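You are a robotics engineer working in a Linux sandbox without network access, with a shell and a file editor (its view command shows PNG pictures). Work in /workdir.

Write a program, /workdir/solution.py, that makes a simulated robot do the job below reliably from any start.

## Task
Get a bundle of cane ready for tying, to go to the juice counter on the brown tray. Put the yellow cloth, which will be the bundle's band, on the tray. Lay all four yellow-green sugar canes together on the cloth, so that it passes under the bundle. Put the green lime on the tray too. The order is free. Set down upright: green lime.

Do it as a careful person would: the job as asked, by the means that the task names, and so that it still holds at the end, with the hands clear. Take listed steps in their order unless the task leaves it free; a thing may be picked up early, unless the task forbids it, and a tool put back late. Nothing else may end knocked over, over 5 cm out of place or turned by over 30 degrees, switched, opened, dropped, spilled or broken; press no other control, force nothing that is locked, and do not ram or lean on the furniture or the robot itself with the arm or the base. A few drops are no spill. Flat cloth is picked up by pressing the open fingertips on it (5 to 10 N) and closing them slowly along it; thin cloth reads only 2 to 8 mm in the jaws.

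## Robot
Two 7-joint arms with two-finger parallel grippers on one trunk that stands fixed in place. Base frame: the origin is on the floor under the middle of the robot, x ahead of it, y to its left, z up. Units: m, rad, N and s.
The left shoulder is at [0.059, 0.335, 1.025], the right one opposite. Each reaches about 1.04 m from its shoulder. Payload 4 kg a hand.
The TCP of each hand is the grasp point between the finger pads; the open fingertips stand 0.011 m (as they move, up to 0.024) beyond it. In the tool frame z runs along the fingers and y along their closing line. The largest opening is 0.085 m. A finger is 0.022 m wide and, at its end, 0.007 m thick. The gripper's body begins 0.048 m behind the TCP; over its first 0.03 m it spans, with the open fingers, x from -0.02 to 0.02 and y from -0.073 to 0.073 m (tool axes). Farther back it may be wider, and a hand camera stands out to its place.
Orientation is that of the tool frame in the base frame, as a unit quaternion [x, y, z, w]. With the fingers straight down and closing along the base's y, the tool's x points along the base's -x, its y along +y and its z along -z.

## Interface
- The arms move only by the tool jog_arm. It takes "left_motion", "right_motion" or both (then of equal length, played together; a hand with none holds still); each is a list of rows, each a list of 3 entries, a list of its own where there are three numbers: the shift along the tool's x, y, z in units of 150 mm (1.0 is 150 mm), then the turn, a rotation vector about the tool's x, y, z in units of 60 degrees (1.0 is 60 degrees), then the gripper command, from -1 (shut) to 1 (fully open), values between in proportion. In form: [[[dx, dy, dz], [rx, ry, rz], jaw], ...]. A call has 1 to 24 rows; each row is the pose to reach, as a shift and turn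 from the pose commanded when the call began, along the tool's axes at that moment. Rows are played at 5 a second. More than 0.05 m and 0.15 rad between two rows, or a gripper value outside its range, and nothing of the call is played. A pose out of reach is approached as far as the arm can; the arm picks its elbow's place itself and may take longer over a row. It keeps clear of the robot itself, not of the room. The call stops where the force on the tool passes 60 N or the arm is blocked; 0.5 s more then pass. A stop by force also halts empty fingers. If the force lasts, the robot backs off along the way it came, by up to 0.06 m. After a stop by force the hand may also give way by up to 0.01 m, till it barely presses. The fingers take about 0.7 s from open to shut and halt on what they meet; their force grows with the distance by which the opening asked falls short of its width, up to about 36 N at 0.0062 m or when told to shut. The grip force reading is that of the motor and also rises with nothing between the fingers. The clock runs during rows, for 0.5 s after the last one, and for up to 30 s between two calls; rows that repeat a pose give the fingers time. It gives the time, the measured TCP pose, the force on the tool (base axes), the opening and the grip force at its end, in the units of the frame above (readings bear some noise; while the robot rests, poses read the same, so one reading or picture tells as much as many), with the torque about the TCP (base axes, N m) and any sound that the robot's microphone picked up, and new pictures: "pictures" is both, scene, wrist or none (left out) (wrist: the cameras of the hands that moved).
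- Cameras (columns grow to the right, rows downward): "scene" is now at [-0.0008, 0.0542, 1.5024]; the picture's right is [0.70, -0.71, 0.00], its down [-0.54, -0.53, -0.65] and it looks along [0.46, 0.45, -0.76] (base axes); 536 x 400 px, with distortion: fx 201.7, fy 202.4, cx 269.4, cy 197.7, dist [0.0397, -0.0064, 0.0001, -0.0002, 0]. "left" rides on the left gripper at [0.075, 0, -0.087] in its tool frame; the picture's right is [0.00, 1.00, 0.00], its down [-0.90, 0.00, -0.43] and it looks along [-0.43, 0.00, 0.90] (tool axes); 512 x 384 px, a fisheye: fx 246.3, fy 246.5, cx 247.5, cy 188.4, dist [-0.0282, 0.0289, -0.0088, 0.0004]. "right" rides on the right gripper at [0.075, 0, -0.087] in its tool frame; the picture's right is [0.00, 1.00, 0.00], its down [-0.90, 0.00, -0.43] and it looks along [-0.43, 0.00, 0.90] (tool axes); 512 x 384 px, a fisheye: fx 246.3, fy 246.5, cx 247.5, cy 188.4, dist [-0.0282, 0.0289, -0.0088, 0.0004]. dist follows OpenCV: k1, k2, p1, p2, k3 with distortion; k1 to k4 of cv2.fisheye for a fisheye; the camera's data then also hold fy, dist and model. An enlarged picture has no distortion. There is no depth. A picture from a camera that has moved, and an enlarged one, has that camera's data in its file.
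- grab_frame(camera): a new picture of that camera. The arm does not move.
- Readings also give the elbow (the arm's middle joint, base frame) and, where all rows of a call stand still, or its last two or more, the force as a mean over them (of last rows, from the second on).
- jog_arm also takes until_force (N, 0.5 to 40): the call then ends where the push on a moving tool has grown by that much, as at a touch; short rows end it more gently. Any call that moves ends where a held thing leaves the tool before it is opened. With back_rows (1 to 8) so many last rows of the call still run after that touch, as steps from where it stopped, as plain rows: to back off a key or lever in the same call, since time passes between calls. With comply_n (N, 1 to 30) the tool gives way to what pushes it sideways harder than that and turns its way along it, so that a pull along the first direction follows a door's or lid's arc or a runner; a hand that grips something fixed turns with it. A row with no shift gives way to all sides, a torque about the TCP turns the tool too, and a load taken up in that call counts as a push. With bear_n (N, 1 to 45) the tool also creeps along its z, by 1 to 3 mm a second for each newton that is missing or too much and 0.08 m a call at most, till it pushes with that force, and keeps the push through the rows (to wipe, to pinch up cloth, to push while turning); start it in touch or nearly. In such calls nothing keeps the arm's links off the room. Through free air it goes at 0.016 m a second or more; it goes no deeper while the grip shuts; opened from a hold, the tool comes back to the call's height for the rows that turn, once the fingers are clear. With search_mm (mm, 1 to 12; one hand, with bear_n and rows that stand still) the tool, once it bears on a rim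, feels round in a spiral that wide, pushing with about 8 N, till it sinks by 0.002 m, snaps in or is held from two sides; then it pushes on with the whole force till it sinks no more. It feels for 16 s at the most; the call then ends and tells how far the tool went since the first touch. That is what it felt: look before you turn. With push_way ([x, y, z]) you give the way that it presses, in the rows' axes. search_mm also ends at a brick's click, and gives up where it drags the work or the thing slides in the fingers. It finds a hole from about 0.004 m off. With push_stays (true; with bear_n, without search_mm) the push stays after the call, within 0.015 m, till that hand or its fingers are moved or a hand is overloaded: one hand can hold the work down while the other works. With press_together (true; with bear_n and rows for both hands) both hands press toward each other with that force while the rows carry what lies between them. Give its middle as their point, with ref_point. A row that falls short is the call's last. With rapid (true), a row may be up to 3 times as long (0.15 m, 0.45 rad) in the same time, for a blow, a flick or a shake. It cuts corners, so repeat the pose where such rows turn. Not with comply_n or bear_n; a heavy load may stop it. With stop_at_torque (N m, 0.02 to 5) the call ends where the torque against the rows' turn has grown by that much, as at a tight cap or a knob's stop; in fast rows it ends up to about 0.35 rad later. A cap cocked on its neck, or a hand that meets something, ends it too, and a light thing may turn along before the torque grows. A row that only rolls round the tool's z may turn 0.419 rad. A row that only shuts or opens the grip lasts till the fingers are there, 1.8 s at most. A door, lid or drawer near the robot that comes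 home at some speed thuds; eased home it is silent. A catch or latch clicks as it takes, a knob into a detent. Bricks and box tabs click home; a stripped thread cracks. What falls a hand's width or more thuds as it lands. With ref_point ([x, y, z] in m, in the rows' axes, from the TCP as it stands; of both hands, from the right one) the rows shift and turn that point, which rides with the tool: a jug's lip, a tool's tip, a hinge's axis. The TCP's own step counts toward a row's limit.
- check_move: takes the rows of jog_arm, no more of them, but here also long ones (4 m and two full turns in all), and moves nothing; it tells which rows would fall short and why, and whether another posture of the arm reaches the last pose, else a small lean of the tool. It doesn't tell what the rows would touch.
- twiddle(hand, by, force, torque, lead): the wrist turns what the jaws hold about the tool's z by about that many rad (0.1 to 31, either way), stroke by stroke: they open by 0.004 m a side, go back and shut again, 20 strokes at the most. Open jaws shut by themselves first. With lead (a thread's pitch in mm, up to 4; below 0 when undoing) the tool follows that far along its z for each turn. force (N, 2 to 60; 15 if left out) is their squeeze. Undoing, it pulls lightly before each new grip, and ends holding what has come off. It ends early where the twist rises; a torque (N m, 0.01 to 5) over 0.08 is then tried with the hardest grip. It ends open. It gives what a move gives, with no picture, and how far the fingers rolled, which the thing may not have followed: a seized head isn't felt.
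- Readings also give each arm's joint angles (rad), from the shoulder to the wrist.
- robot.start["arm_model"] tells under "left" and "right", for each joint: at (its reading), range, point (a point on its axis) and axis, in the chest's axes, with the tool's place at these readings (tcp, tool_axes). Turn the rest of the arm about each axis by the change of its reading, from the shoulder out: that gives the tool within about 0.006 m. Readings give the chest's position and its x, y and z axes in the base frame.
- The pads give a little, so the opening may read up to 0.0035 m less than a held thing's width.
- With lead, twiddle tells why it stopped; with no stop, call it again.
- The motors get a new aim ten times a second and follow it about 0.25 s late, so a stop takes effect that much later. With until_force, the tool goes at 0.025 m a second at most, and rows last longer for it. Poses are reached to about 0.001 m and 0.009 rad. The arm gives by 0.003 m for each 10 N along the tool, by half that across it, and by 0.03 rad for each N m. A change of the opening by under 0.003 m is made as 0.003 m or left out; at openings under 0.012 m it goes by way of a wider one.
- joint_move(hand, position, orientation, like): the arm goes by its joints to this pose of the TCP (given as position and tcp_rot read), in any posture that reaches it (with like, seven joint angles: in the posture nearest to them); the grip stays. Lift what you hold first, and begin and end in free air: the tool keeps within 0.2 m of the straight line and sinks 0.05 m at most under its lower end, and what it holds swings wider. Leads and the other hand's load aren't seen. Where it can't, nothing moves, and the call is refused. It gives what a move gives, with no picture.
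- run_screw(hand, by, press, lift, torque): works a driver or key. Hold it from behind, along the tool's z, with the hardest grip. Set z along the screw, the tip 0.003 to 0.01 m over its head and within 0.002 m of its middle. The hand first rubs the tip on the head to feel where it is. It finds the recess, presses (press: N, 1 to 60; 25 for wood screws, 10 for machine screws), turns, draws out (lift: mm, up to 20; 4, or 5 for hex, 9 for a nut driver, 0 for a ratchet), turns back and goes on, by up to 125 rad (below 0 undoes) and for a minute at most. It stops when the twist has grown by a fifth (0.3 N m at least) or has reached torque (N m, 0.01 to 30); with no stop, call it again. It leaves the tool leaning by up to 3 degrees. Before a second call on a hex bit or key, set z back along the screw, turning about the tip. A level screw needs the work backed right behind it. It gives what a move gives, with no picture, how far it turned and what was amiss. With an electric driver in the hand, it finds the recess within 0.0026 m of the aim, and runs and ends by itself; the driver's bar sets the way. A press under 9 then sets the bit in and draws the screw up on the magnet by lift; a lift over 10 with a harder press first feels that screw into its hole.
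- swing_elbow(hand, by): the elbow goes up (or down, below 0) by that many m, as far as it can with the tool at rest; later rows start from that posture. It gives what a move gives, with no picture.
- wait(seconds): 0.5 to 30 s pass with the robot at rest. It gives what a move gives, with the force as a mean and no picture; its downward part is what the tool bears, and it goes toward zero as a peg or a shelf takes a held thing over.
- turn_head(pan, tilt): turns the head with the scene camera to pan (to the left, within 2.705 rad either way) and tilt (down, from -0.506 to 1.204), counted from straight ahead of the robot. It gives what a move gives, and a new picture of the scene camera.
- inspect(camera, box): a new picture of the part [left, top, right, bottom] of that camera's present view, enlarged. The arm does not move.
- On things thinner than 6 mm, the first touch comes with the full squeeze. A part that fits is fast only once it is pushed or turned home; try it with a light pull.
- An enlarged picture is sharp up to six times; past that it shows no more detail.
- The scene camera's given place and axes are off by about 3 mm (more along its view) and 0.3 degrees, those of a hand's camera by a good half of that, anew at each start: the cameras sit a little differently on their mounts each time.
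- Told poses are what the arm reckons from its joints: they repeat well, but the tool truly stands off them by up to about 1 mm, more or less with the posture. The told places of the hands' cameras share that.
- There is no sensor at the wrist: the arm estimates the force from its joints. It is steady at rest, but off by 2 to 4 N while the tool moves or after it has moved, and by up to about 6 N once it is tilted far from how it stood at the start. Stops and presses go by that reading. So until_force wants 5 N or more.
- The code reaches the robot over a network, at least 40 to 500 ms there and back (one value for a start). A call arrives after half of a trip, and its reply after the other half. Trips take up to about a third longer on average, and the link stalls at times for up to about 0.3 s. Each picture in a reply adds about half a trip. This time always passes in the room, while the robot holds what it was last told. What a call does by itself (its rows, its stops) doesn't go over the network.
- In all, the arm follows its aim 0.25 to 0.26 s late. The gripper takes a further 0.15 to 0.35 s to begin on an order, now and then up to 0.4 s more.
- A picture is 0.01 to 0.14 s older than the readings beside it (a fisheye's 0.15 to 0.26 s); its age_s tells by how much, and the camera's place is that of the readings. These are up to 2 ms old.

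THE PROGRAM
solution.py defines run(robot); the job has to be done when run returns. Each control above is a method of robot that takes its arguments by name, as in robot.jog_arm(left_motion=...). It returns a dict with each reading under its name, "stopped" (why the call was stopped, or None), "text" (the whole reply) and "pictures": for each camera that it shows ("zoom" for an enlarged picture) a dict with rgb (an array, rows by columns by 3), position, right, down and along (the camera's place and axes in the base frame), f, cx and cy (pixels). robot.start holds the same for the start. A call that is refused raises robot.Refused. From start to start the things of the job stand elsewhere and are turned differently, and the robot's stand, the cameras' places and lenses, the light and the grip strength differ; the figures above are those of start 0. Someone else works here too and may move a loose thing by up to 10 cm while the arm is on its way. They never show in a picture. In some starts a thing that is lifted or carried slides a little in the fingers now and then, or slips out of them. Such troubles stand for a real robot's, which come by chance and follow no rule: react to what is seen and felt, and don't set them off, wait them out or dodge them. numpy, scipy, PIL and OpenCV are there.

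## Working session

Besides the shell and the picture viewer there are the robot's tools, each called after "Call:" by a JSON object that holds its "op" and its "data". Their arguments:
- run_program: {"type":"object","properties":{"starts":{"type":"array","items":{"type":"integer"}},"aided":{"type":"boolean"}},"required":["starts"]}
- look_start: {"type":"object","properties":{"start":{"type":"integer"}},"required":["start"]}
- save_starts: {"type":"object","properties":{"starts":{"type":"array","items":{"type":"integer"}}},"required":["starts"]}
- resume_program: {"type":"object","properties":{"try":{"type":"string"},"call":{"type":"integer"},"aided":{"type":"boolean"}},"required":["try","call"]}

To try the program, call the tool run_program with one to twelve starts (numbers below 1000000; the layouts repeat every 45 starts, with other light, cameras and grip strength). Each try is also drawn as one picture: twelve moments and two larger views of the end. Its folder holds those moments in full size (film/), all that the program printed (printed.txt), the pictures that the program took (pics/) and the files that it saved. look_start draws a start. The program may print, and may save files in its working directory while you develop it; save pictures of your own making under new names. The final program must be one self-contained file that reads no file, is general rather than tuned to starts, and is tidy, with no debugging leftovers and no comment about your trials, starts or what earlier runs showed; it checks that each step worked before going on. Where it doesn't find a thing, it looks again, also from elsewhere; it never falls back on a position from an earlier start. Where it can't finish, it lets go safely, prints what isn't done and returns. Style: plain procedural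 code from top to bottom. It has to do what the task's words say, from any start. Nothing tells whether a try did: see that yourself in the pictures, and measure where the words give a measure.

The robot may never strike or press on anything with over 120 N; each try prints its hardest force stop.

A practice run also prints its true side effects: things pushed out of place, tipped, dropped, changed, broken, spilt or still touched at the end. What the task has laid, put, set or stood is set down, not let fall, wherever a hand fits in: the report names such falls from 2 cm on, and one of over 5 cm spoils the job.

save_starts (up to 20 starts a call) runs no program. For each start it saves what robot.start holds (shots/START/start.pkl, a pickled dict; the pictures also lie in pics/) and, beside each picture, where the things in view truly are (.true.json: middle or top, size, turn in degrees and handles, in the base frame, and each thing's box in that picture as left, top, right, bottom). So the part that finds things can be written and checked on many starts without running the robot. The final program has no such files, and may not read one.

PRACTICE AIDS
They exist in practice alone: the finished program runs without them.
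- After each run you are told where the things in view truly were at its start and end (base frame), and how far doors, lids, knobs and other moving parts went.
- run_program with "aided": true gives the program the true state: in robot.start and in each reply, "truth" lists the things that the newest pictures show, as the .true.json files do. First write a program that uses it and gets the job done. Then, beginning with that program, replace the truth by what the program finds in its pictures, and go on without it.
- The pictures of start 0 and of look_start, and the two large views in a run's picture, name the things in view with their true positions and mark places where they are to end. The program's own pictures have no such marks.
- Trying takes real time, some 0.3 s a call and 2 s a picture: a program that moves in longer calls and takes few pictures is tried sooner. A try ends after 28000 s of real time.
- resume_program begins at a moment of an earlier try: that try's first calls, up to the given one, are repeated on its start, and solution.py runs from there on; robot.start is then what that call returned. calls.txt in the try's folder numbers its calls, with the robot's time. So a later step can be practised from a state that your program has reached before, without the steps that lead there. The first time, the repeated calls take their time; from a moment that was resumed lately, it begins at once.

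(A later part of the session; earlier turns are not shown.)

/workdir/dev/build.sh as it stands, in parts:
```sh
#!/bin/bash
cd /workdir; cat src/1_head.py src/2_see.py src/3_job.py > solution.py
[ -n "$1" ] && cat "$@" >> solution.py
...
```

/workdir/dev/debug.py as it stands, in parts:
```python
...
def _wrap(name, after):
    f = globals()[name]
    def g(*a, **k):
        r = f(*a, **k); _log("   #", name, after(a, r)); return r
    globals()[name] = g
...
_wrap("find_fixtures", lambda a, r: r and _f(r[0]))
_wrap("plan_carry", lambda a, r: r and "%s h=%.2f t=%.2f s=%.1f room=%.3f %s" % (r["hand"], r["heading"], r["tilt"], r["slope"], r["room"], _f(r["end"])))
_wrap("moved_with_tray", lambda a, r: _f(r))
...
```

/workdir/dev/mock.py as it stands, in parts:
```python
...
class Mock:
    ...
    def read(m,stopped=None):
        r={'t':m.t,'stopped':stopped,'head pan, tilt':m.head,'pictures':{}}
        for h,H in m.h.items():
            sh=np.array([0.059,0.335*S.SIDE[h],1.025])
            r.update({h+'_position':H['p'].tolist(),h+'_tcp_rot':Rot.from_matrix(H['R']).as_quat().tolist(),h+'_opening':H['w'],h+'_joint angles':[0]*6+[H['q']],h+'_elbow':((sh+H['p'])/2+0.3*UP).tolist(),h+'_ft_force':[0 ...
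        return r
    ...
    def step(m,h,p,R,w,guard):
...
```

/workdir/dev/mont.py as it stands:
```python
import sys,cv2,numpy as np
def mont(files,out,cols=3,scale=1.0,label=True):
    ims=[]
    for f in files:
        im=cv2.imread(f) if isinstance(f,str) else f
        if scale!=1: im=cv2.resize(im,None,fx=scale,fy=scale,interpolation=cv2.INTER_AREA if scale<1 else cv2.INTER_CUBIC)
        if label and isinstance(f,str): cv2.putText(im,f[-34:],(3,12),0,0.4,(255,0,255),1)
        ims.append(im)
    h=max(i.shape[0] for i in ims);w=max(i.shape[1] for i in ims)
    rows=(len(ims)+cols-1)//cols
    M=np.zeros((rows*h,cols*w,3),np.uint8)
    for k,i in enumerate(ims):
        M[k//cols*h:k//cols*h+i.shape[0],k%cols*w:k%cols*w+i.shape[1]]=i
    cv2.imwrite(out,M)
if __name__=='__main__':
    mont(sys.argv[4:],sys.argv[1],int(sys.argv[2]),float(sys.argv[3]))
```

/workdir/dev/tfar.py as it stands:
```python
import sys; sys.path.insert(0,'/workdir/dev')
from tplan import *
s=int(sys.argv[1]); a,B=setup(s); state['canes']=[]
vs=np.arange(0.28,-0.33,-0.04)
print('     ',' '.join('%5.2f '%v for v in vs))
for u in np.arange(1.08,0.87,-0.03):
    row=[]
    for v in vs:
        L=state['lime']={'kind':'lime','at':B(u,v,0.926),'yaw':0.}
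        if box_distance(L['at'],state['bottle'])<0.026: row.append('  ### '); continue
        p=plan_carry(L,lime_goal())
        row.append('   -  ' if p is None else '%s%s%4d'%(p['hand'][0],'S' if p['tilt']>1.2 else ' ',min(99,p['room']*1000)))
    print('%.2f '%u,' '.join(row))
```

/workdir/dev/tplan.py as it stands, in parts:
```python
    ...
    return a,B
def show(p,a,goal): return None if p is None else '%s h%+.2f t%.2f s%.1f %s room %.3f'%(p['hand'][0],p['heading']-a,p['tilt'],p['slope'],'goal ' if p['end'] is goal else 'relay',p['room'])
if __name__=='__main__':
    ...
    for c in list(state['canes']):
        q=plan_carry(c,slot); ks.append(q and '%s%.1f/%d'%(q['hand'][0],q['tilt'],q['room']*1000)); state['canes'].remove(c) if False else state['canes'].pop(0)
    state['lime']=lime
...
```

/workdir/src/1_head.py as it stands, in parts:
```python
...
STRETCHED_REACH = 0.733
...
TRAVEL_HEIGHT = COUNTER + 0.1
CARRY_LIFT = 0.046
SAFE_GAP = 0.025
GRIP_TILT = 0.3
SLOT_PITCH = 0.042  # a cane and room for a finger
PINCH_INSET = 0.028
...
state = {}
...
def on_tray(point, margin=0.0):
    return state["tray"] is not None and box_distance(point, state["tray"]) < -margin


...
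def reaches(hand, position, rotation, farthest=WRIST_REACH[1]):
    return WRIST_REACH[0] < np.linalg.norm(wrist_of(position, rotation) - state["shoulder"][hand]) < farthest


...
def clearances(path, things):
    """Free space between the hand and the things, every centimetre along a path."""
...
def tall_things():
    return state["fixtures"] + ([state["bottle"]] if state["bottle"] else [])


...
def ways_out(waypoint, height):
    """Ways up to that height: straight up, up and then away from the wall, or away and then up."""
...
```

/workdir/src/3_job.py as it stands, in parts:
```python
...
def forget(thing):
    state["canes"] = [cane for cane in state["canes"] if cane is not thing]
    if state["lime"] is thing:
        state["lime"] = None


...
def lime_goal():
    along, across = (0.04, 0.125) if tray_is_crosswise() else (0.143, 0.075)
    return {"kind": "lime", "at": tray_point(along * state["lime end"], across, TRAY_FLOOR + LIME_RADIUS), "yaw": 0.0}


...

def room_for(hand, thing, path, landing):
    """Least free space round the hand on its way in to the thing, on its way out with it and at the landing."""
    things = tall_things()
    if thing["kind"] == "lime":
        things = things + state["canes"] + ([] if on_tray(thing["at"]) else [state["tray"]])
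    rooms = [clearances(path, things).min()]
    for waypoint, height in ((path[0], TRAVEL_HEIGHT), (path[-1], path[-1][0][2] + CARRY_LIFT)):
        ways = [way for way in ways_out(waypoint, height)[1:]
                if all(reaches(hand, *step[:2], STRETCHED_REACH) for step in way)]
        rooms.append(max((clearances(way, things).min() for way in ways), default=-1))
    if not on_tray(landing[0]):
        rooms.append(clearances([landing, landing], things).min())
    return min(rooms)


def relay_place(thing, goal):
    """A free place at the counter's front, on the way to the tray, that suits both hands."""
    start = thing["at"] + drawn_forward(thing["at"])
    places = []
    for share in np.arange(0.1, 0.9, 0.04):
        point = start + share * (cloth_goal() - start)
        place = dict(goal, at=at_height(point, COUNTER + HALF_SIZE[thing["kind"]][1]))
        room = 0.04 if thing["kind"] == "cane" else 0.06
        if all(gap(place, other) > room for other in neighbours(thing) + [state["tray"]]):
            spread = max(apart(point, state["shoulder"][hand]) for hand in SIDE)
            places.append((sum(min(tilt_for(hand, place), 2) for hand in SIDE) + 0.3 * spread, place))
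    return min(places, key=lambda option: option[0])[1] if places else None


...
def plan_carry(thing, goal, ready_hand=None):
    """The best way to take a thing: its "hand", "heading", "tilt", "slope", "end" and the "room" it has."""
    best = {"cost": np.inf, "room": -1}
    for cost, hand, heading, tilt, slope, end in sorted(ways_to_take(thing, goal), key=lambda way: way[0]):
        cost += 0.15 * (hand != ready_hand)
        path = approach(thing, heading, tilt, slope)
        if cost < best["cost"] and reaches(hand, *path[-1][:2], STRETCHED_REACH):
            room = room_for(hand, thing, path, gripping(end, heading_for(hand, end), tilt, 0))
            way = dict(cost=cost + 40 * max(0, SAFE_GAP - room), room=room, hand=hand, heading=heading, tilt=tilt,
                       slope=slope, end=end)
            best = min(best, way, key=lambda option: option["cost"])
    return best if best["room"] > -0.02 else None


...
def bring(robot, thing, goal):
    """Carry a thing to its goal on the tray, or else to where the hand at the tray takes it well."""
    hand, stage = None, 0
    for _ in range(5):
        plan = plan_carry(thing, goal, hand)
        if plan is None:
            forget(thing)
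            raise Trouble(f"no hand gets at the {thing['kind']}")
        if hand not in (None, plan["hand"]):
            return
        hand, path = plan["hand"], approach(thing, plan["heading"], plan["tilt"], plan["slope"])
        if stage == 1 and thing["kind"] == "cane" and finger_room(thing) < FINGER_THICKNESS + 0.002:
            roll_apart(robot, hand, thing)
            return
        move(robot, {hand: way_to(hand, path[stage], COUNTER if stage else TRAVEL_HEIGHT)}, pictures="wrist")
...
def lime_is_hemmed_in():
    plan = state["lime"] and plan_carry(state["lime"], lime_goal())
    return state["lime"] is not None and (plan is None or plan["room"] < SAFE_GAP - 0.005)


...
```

View /tmp/m.png

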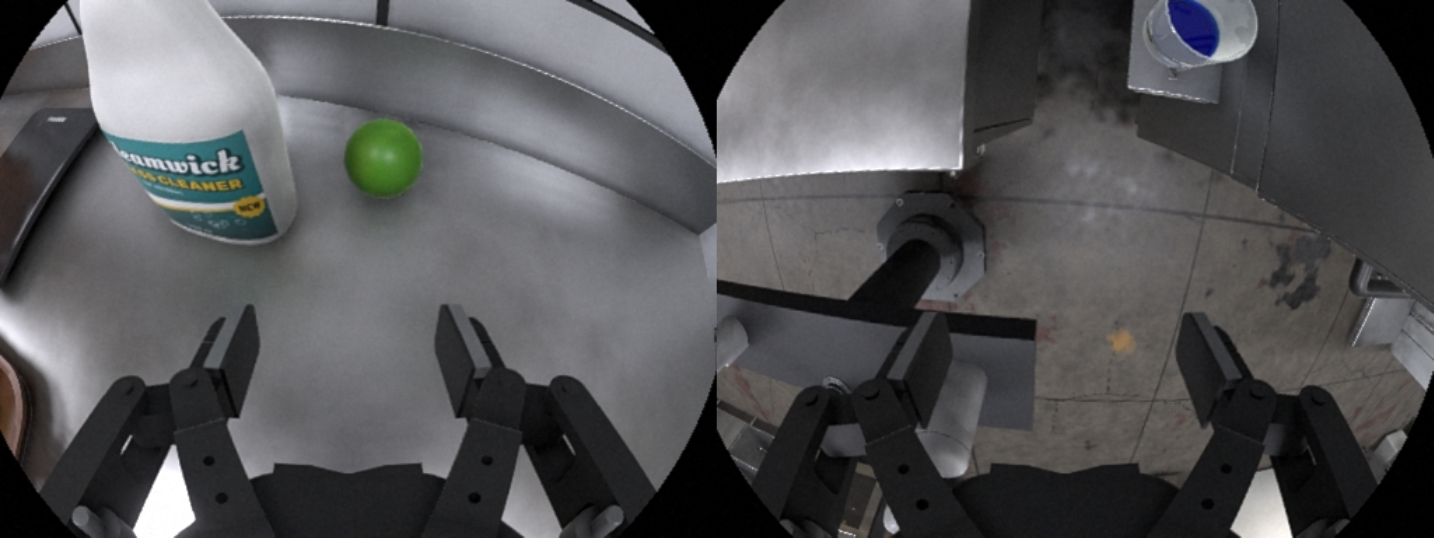

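```bash
cd /workdir; python3 - <<'E'
import re
p='src/3_job.py'; s=open(p).read()
old=s[s.index('def room_for('):s.index('def relay_place(')]
new='''def room_for(hand, thing, path, landing):
    """Least free space round the hand on its way in to the thing, on its way out with it and at the landing."""
    def on_way_out(waypoint, height):
        ways = [way for way in ways_out(waypoint, height)[1:]
                if all(reaches(hand, *step[:2], STRETCHED_REACH) for step in way)]
        return max((clearances(way, things).min() for way in ways), default=-1)

    things = tall_things()
    if thing["kind"] == "lime":
        things = things + state["canes"] + ([] if on_tray(thing["at"]) else [state["tray"]])
    to_look = on_way_out(path[0], TRAVEL_HEIGHT)
    if to_look < 0:
        return -1
    to_land = 1 if on_tray(landing[0]) else clearances([landing, landing], things).min()
    return min(to_look, clearances(path, things).min(), on_way_out(path[-1], path[-1][0][2] + CARRY_LIFT), to_land)


'''
s=s.replace(old,new)
s=s.replace('''    return best if best["room"] > -0.02 else None
''','''    return best
''')
s=s.replace('''        if plan is None:
            forget(thing)''','''        if plan["room"] < (LEAST_ROOM if stage else LEAST_ROOM - 0.03):  # a first look may show more room
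            forget(thing)''')
s=s.replace('''    plan = state["lime"] and plan_carry(state["lime"], lime_goal())
    return state["lime"] is not None and (plan is None or plan["room"] < SAFE_GAP - 0.005)
''','''    return state["lime"] is not None and plan_carry(state["lime"], lime_goal())["room"] < SAFE_GAP - 0.005
''')
open(p,'w').write(s)
p='src/1_head.py'; s=open(p).read()
s=s.replace('''SAFE_GAP = 0.025
''','''SAFE_GAP = 0.025
LEAST_ROOM = -0.02  # the boxes and balls that stand for the things and the hand are generous
''')
open(p,'w').write(s)
p='dev/debug.py'; s=open(p).read()
s=s.replace('_wrap("plan_carry", lambda a, r: r and ','_wrap("plan_carry", lambda a, r: "hand" in r and ')
open(p,'w').write(s)
p='dev/tplan.py'; s=open(p).read()
s=s.replace("return None if p is None else","return None if 'hand' not in p else").replace("ks.append(q and","ks.append('hand' in q and")
open(p,'w').write(s)
p='dev/tfar.py'; s=open(p).read()
s=s.replace("if p is None else","if 'hand' not in p else")
open(p,'w').write(s)
E
sh dev/build.sh; python3 dev/tfar.py 26; python3 dev/tplan.py | cut -c1-100 | sed -n '1,3p;9p;11p;15,16p;21p;23p;27p'; sh dev/build.sh dev/debug.py
```

```text
1269 solution.py
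       0.28   0.24   0.20   0.16   0.12   0.08   0.04   0.00  -0.04  -0.08  -0.12  -0.16  -0.20  -0.24  -0.28  -0.32 
1.08  lS  29 lS  28 lS  27 lS  -6    -      -      -      -      -      -      -   rS   6 rS  15 rS  25 rS  28 rS  31
1.05  l   48 l   48 l   30 lS  12 lS -25   ###    ###    ###  rS -13 rS  20 rS  37 rS  22 r   16 r   22 r   32 r   42
1.02  l   48 l   48 l   30 l   -3   ###    ###    ###    ###  rS  -5 r   19 r   27 r   18 r   16 r   28 r   39 r   41
0.99  l   48 l   48 l   32 l    7   ###    ###    ###    ###  r  -10 r   22 r   38 r   28 r   25 r   31 r   32 r   40
0.96  l   47 l   47 l   45 l   21   ###    ###    ###    ###  r   11 r   28 r   29 r   31 r   25 r   32 r   26 r   40
0.93  l   47 l   47 l   47 l   32 l   24 l   19 l   19 r   24 r   32 r   33 r   27 l   38 r   25 r   29 r   33 r   40
0.90  l   47 l   47 l   47 l   47 l   40 l   41 l   39 l   38 l   36 l   53 r   29 l   40 l   24 r   25 r   32 r   40
0.87  l   42 l   40 l   38 l   38 l   47 l   50 l   60 l   67 l   66 l   77 l   63 l   31 r   26 r   25 r   26 r   44
0 l h-0.79 t1.04 s0.8 relay room 0.025 | l h-0.89 t0.86 s1.0 goal  room 0.019 ['l0.3/41', 'l0.3/35',
1 l h-0.47 t1.14 s0.7 relay room 0.011 | l h-0.47 t1.14 s0.7 relay room 0.043 ['l0.6/78', 'r0.3/35',
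2 r h-0.19 t0.68 s1.2 relay room 0.022 |  ['l0.7/101', 'l0.7/98', 'l0.7/121', 'l0.8/170'] 0.2s
8 r h-0.38 t0.82 s1.0 relay room 0.026 |  ['l0.7/98', 'l0.8/101', 'l0.8/131', 'r0.3/122'] 0.2s
10 r h-0.12 t1.04 s0.1 relay room 0.004 | r h-0.32 t1.15 s0.7 relay room 0.028 ['r0.3/41', 'r0.3/35'
14 r h+0.13 t0.64 s1.2 relay room 0.015 |  ['l0.7/101', 'l0.7/98', 'l0.7/121', 'l0.8/170'] 0.2s
15 l h-0.28 t0.92 s0.9 goal  room 0.007 |  ['r0.3/41', 'r0.3/35', 'r0.3/76', 'r0.3/122'] 0.1s
20 r h+0.12 t1.02 s0.8 relay room 0.024 | r h+0.22 t0.98 s0.1 relay room 0.026 ['r0.3/41', 'r0.3/35'
22 r h-0.22 t1.02 s0.1 relay room 0.004 | r h-0.32 t1.15 s0.7 relay room 0.027 ['r0.3/41', 'r0.3/35'
26 r h+0.31 t0.84 s1.0 relay room 0.018 |  ['r0.3/41', 'r0.3/35', 'r0.3/76', 'r0.3/122'] 0.1s
1321 solution.py
```

Call:
{"op": "resume_program", "data": {"try": "runs/016_start71", "call": 110, "aided": true}}

```text
start 71: the program ran to its end; ended at 350 s after 24 calls; force stops 0; side effects: none; picture: runs/019_start71/film.png
truly, at the start (base frame, m): yellow wiping cloth middle [0.647, -0.002, 0.901], its own corners [[0.536, 0.113, 0.901], [0.531, -0.105, 0.902], [0.751, -0.112, 0.901], [0.756, 0.106, 0.902]], 100% lying open; tray1 top [0.66, 0.34, 0.904], turned -180.0 degrees; sugar cane middle [0.75, -0.16, 0.914], turned -90.0 degrees; sugar cane middle [0.75, -0.225, 0.914], turned -90.0 degrees; sugar cane middle [0.75, -0.29, 0.914], turned -90.0 degrees; sugar cane middle [0.75, -0.35, 0.914], turned -90.0 degrees; green lime middle [0.948, -0.055, 0.926], turned -31.0 degrees; serving tray middle [0.66, 0.34, 0.909], turned -180.0 degrees
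truly, at the end (base frame, m): yellow wiping cloth middle [0.661, 0.273, 0.906], its own corners [[0.545, 0.368, 0.905], [0.552, 0.179, 0.906], [0.772, 0.186, 0.905], [0.764, 0.37, 0.906]], 88% lying open; tray1 top [0.66, 0.34, 0.904], turned 180.0 degrees; sugar cane middle [0.663, 0.313, 0.919], turned -91.0 degrees; sugar cane middle [0.662, 0.284, 0.919], turned -91.0 degrees; sugar cane middle [0.662, 0.256, 0.919], turned -91.0 degrees; sugar cane middle [0.665, 0.225, 0.919], turned -91.0 degrees; green lime middle [0.705, 0.465, 0.93], turned -4.0 degrees; washed lettuce middle [0.595, 0.73, 0.93], turned -109.0 degrees; side plate middle [0.595, 0.73, 0.91], turned 27.0 degrees; serving tray middle [0.66, 0.34, 0.909], turned 180.0 degrees
truly, parts that move: kitchen scale tare button slides from 0 (shut) to 2 (open) mm: -0 at the start, -0 to -0 on the way, -0 at the end; sanitiser dispenser button slides from 0 (shut) to 4 (open) mm: -0 at the start, -0 to -0 on the way, -0 at the end; vegetable bench top drawer slides from 0 (shut) to 432 (open) mm: 0 at the start, 0 to 0 on the way, 0 at the end; spray bottle trigger turns from 0 (shut) to 20 (open) degrees: -0 at the start, -0 to -0 on the way, -0 at the end; salad spinner crank turns from 0 (shut) to 360 (open) degrees: 0 at the start, 0 to 0 on the way, 0 at the end; salad spinner basket turns from 0 (shut) to 360 (open) degrees: 0 at the start, 0 to 0 on the way, 0 at the end; salad spinner lid turns from 0 (shut) to 85 (open) degrees: -0 at the start, -0 to -0 on the way, -0 at the end
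done
```

```bash
cd /workdir; cut -c1-200 runs/019_start71/log.txt | sed -n '7,60p'; sh dev/last.sh runs/019_start71 4 0.7; cat dev/last.sh
```

```text
3 294.1 look_at_tray<g l p=[0.601, 0.314, 1.129] w=0.0848 F=[1.4, -0.4, 0.4] q=[-0.5, 0.4, -0.8, 1.3, 0.3, 1.2, -0.3] 
   # look_at_tray T (0.664 0.340 90|0.55 0.01) C (0.658 0.259 90|0.31 0.13) area 0.31 L (1.040 -0.039 2|0.96 0.04) K (0.665 0.312 -1|0.91 0.09) (0.663 0.282 -1|0.93 0.07) (0.664 0.252 -1|0.91 0.09) (0
   # plan_carry right h=0.39 t=1.25 s=0.6 room=-0.023 (0.754 0.044 0|0.00 0.00)
4 299.1 bring<place_lime r p=[0.902, -0.098, 1.026] w=0.0851 F=[0.3, -1.1, -2.8] q=[-0.0, 0.9, -0.5, 1.3, -0.1, -0.2, 0.5] 
   @ B[0.995, 0.05, 1.035] y-90.0 t0 
   # found_again (1.045 -0.050 -2|0.99 0.01)
   # plan_carry right h=0.38 t=1.25 s=0.6 room=-0.017 (0.754 0.036 0|0.00 0.00)
5 302.3 bring<place_lime r p=[0.987, -0.074, 0.971] w=0.0680 F=[1.2, -1.6, -1.8] q=[0.1, 1.2, -0.4, 0.8, -0.1, -0.1, 0.5] 
   # found_again (1.044 -0.051 1|0.97 0.03)
6 303.6 bring<place_lime r p=[0.985, -0.074, 0.972] w=0.0680 F=[2.5, -1.4, -2.2] q=[0.1, 1.2, -0.4, 0.8, -0.1, -0.1, 0.5] 
7 307.0 feel_to<grasp r p=[1.035, -0.054, 0.935] w=0.0680 F=[1.0, -2.0, -2.5] q=[0.2, 1.4, -0.4, 0.4, -0.1, 0.1, 0.5] 
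8 308.3 set_jaws<grasp<bring r p=[1.035, -0.054, 0.935] w=0.0473 F=[1.6, -0.9, -2.2] q=[0.2, 1.4, -0.4, 0.4, -0.1, 0.1, 0.5] 
9 313.1 carry<bring r p=[0.747, 0.032, 0.982] w=0.0465 F=[2.5, -0.4, -2.0] q=[0.2, 0.8, -0.5, 1.7, -0.2, -0.6, 0.5] 
10 316.0 feel_to<carry r p=[0.747, 0.032, 0.936] w=0.0465 F=[3.4, -0.7, 1.0] q=[0.2, 0.9, -0.5, 1.7, -0.2, -0.7, 0.5] row 10 (right hand): TOUCH
11 317.1 set_jaws<carry<bring r p=[0.747, 0.032, 0.936] w=0.0683 F=[3.2, -0.8, 0.7] q=[0.2, 0.9, -0.5, 1.7, -0.2, -0.7, 0.5] 
12 321.5 untwist<run r p=[0.447, -0.491, 1.11] w=0.0851 F=[1.5, 1.6, -0.6] q=[-0.4, 0.3, -0.0, 1.4, 0.0, 1.5, 0.5] 
13 322.3 untwist<run<run r p=[0.446, -0.49, 1.11] w=0.0851 F=[1.8, 1.2, -1.3] q=[-0.4, 0.2, -0.0, 1.4, 0.0, 1.5, 0.5] 
14 323.6 look_at_tray<g l p=[0.607, 0.305, 1.13] w=0.0848 F=[2.5, 1.9, 0.9] q=[-0.4, 0.4, -0.7, 1.3, 0.4, 1.2, -0.3] 
   @ L[0.757, 0.036, 0.926] y-38.0 t0 
   # look_at_tray T (0.664 0.340 90|0.54 0.00) C (0.659 0.259 -90|0.31 0.12) area 0.31 L (0.747 0.032 28|0.97 0.03) K (0.665 0.312 -1|0.91 0.09) (0.663 0.282 -1|0.92 0.08) (0.664 0.252 -1|0.91 0.09) (
   # plan_carry left h=-0.41 t=0.40 s=1.4 room=0.054 (0.704 0.465 0|0.00 0.00)
15 327.0 bring<place_lime l p=[0.724, 0.043, 1.096] w=0.0848 F=[1.8, -0.6, 0.7] q=[0.2, 0.8, -0.7, 0.6, 0.6, 1.4, -0.2] 
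   # found_again (0.758 0.036 -1|0.98 0.02)
   # plan_carry left h=-0.40 t=0.42 s=1.4 room=0.051 (0.704 0.465 0|0.00 0.00)
16 328.9 bring<place_lime l p=[0.748, 0.04, 0.992] w=0.0680 F=[1.9, 0.2, 0.3] q=[0.2, 0.9, -0.7, 0.9, 0.6, 1.1, -0.3] 
   # found_again (0.758 0.036 0|0.96 0.04)
17 330.2 bring<place_lime l p=[0.748, 0.04, 0.993] w=0.0680 F=[3.4, 0.6, 2.0] q=[0.2, 0.9, -0.7, 0.8, 0.6, 1.1, -0.3] 
18 333.5 feel_to<grasp l p=[0.757, 0.036, 0.928] w=0.0680 F=[2.3, 1.5, 2.1] q=[0.2, 1.0, -0.7, 0.9, 0.7, 1.0, -0.3] 
19 334.7 set_jaws<grasp<bring l p=[0.757, 0.036, 0.928] w=0.0479 F=[2.3, 1.1, 2.6] q=[0.2, 1.0, -0.7, 0.9, 0.7, 1.0, -0.3] 
20 339.2 carry<bring l p=[0.701, 0.464, 0.973] w=0.0476 F=[4.2, 1.4, 1.4] q=[-0.5, 0.7, -0.6, 1.3, 0.5, 0.8, -0.4] 
   @ L[0.702, 0.464, 0.972] y-4.0 t1 
   # moved_with_tray None
21 342.2 feel_to<carry l p=[0.704, 0.465, 0.932] w=0.0476 F=[0.0, 2.5, 1.6] q=[-0.5, 0.7, -0.6, 1.4, 0.6, 0.7, -0.4] row 10 (left hand): TOUCH 
22 343.4 set_jaws<carry<bring l p=[0.704, 0.465, 0.932] w=0.0683 F=[0.2, 2.4, 1.2] q=[-0.5, 0.7, -0.6, 1.4, 0.6, 0.7, -0.4] 
23 346.2 look_at_tray<g l p=[0.606, 0.304, 1.129] w=0.0851 F=[1.9, 1.1, 1.3] q=[-0.4, 0.4, -0.8, 1.3, 0.4, 1.2, -0.3] 
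   @ L[0.705, 0.465, 0.93] y-4.0 t0 
   # look_at_tray T (0.663 0.340 -90|0.51 0.01) C (0.659 0.259 0|0.31 0.12) area 0.31 L (0.706 0.466 0|0.91 0.09) K (0.665 0.224 -1|0.87 0.13) (0.663 0.254 -1|0.91 0.09) (0.663 0.284 -1|0.92 0.08) (0.
24 349.5 run<run l p=[0.424, 0.544, 1.109] w=0.0851 F=[1.2, 0.7, 2.1] q=[-1.0, 0.3, -0.7, 1.3, 0.2, 1.5, 0.3] r p=[0.446, -0.49, 1.11] w=0.0851 F=[1.2, -0.8, -0.8] q=[-0.4, 0.2, -0.0, 1.4, 0.0, 1.5, 0
   !! done
#!/bin/bash
# montage of the last hand picture of each try of a run
cd /workdir; F=""
for d in runs/$1_start*; do F="$F $(ls $d/pics/*_left.png | tail -1)"; done
python3 dev/mont.py /tmp/m.png ${2:-2} ${3:-1.3} $Fls: cannot access 'runs/runs/019_start71_start*/pics/*_left.png': No such file or directory
Traceback (most recent call last):
  File "/workdir/dev/mont.py", line 16, in <module>
    mont(sys.argv[4:],sys.argv[1],int(sys.argv[2]),float(sys.argv[3]))
    ~~~~^^^^^^^^^^^^^^^^^^^^^^^^^^^^^^^^^^^^^^^^^^^^^^^^^^^^^^^^^^^^^^
  File "/workdir/dev/mont.py", line 9, in mont
    h=max(i.shape[0] for i in ims);w=max(i.shape[1] for i in ims)
ValueError: max() iterable argument is empty
```

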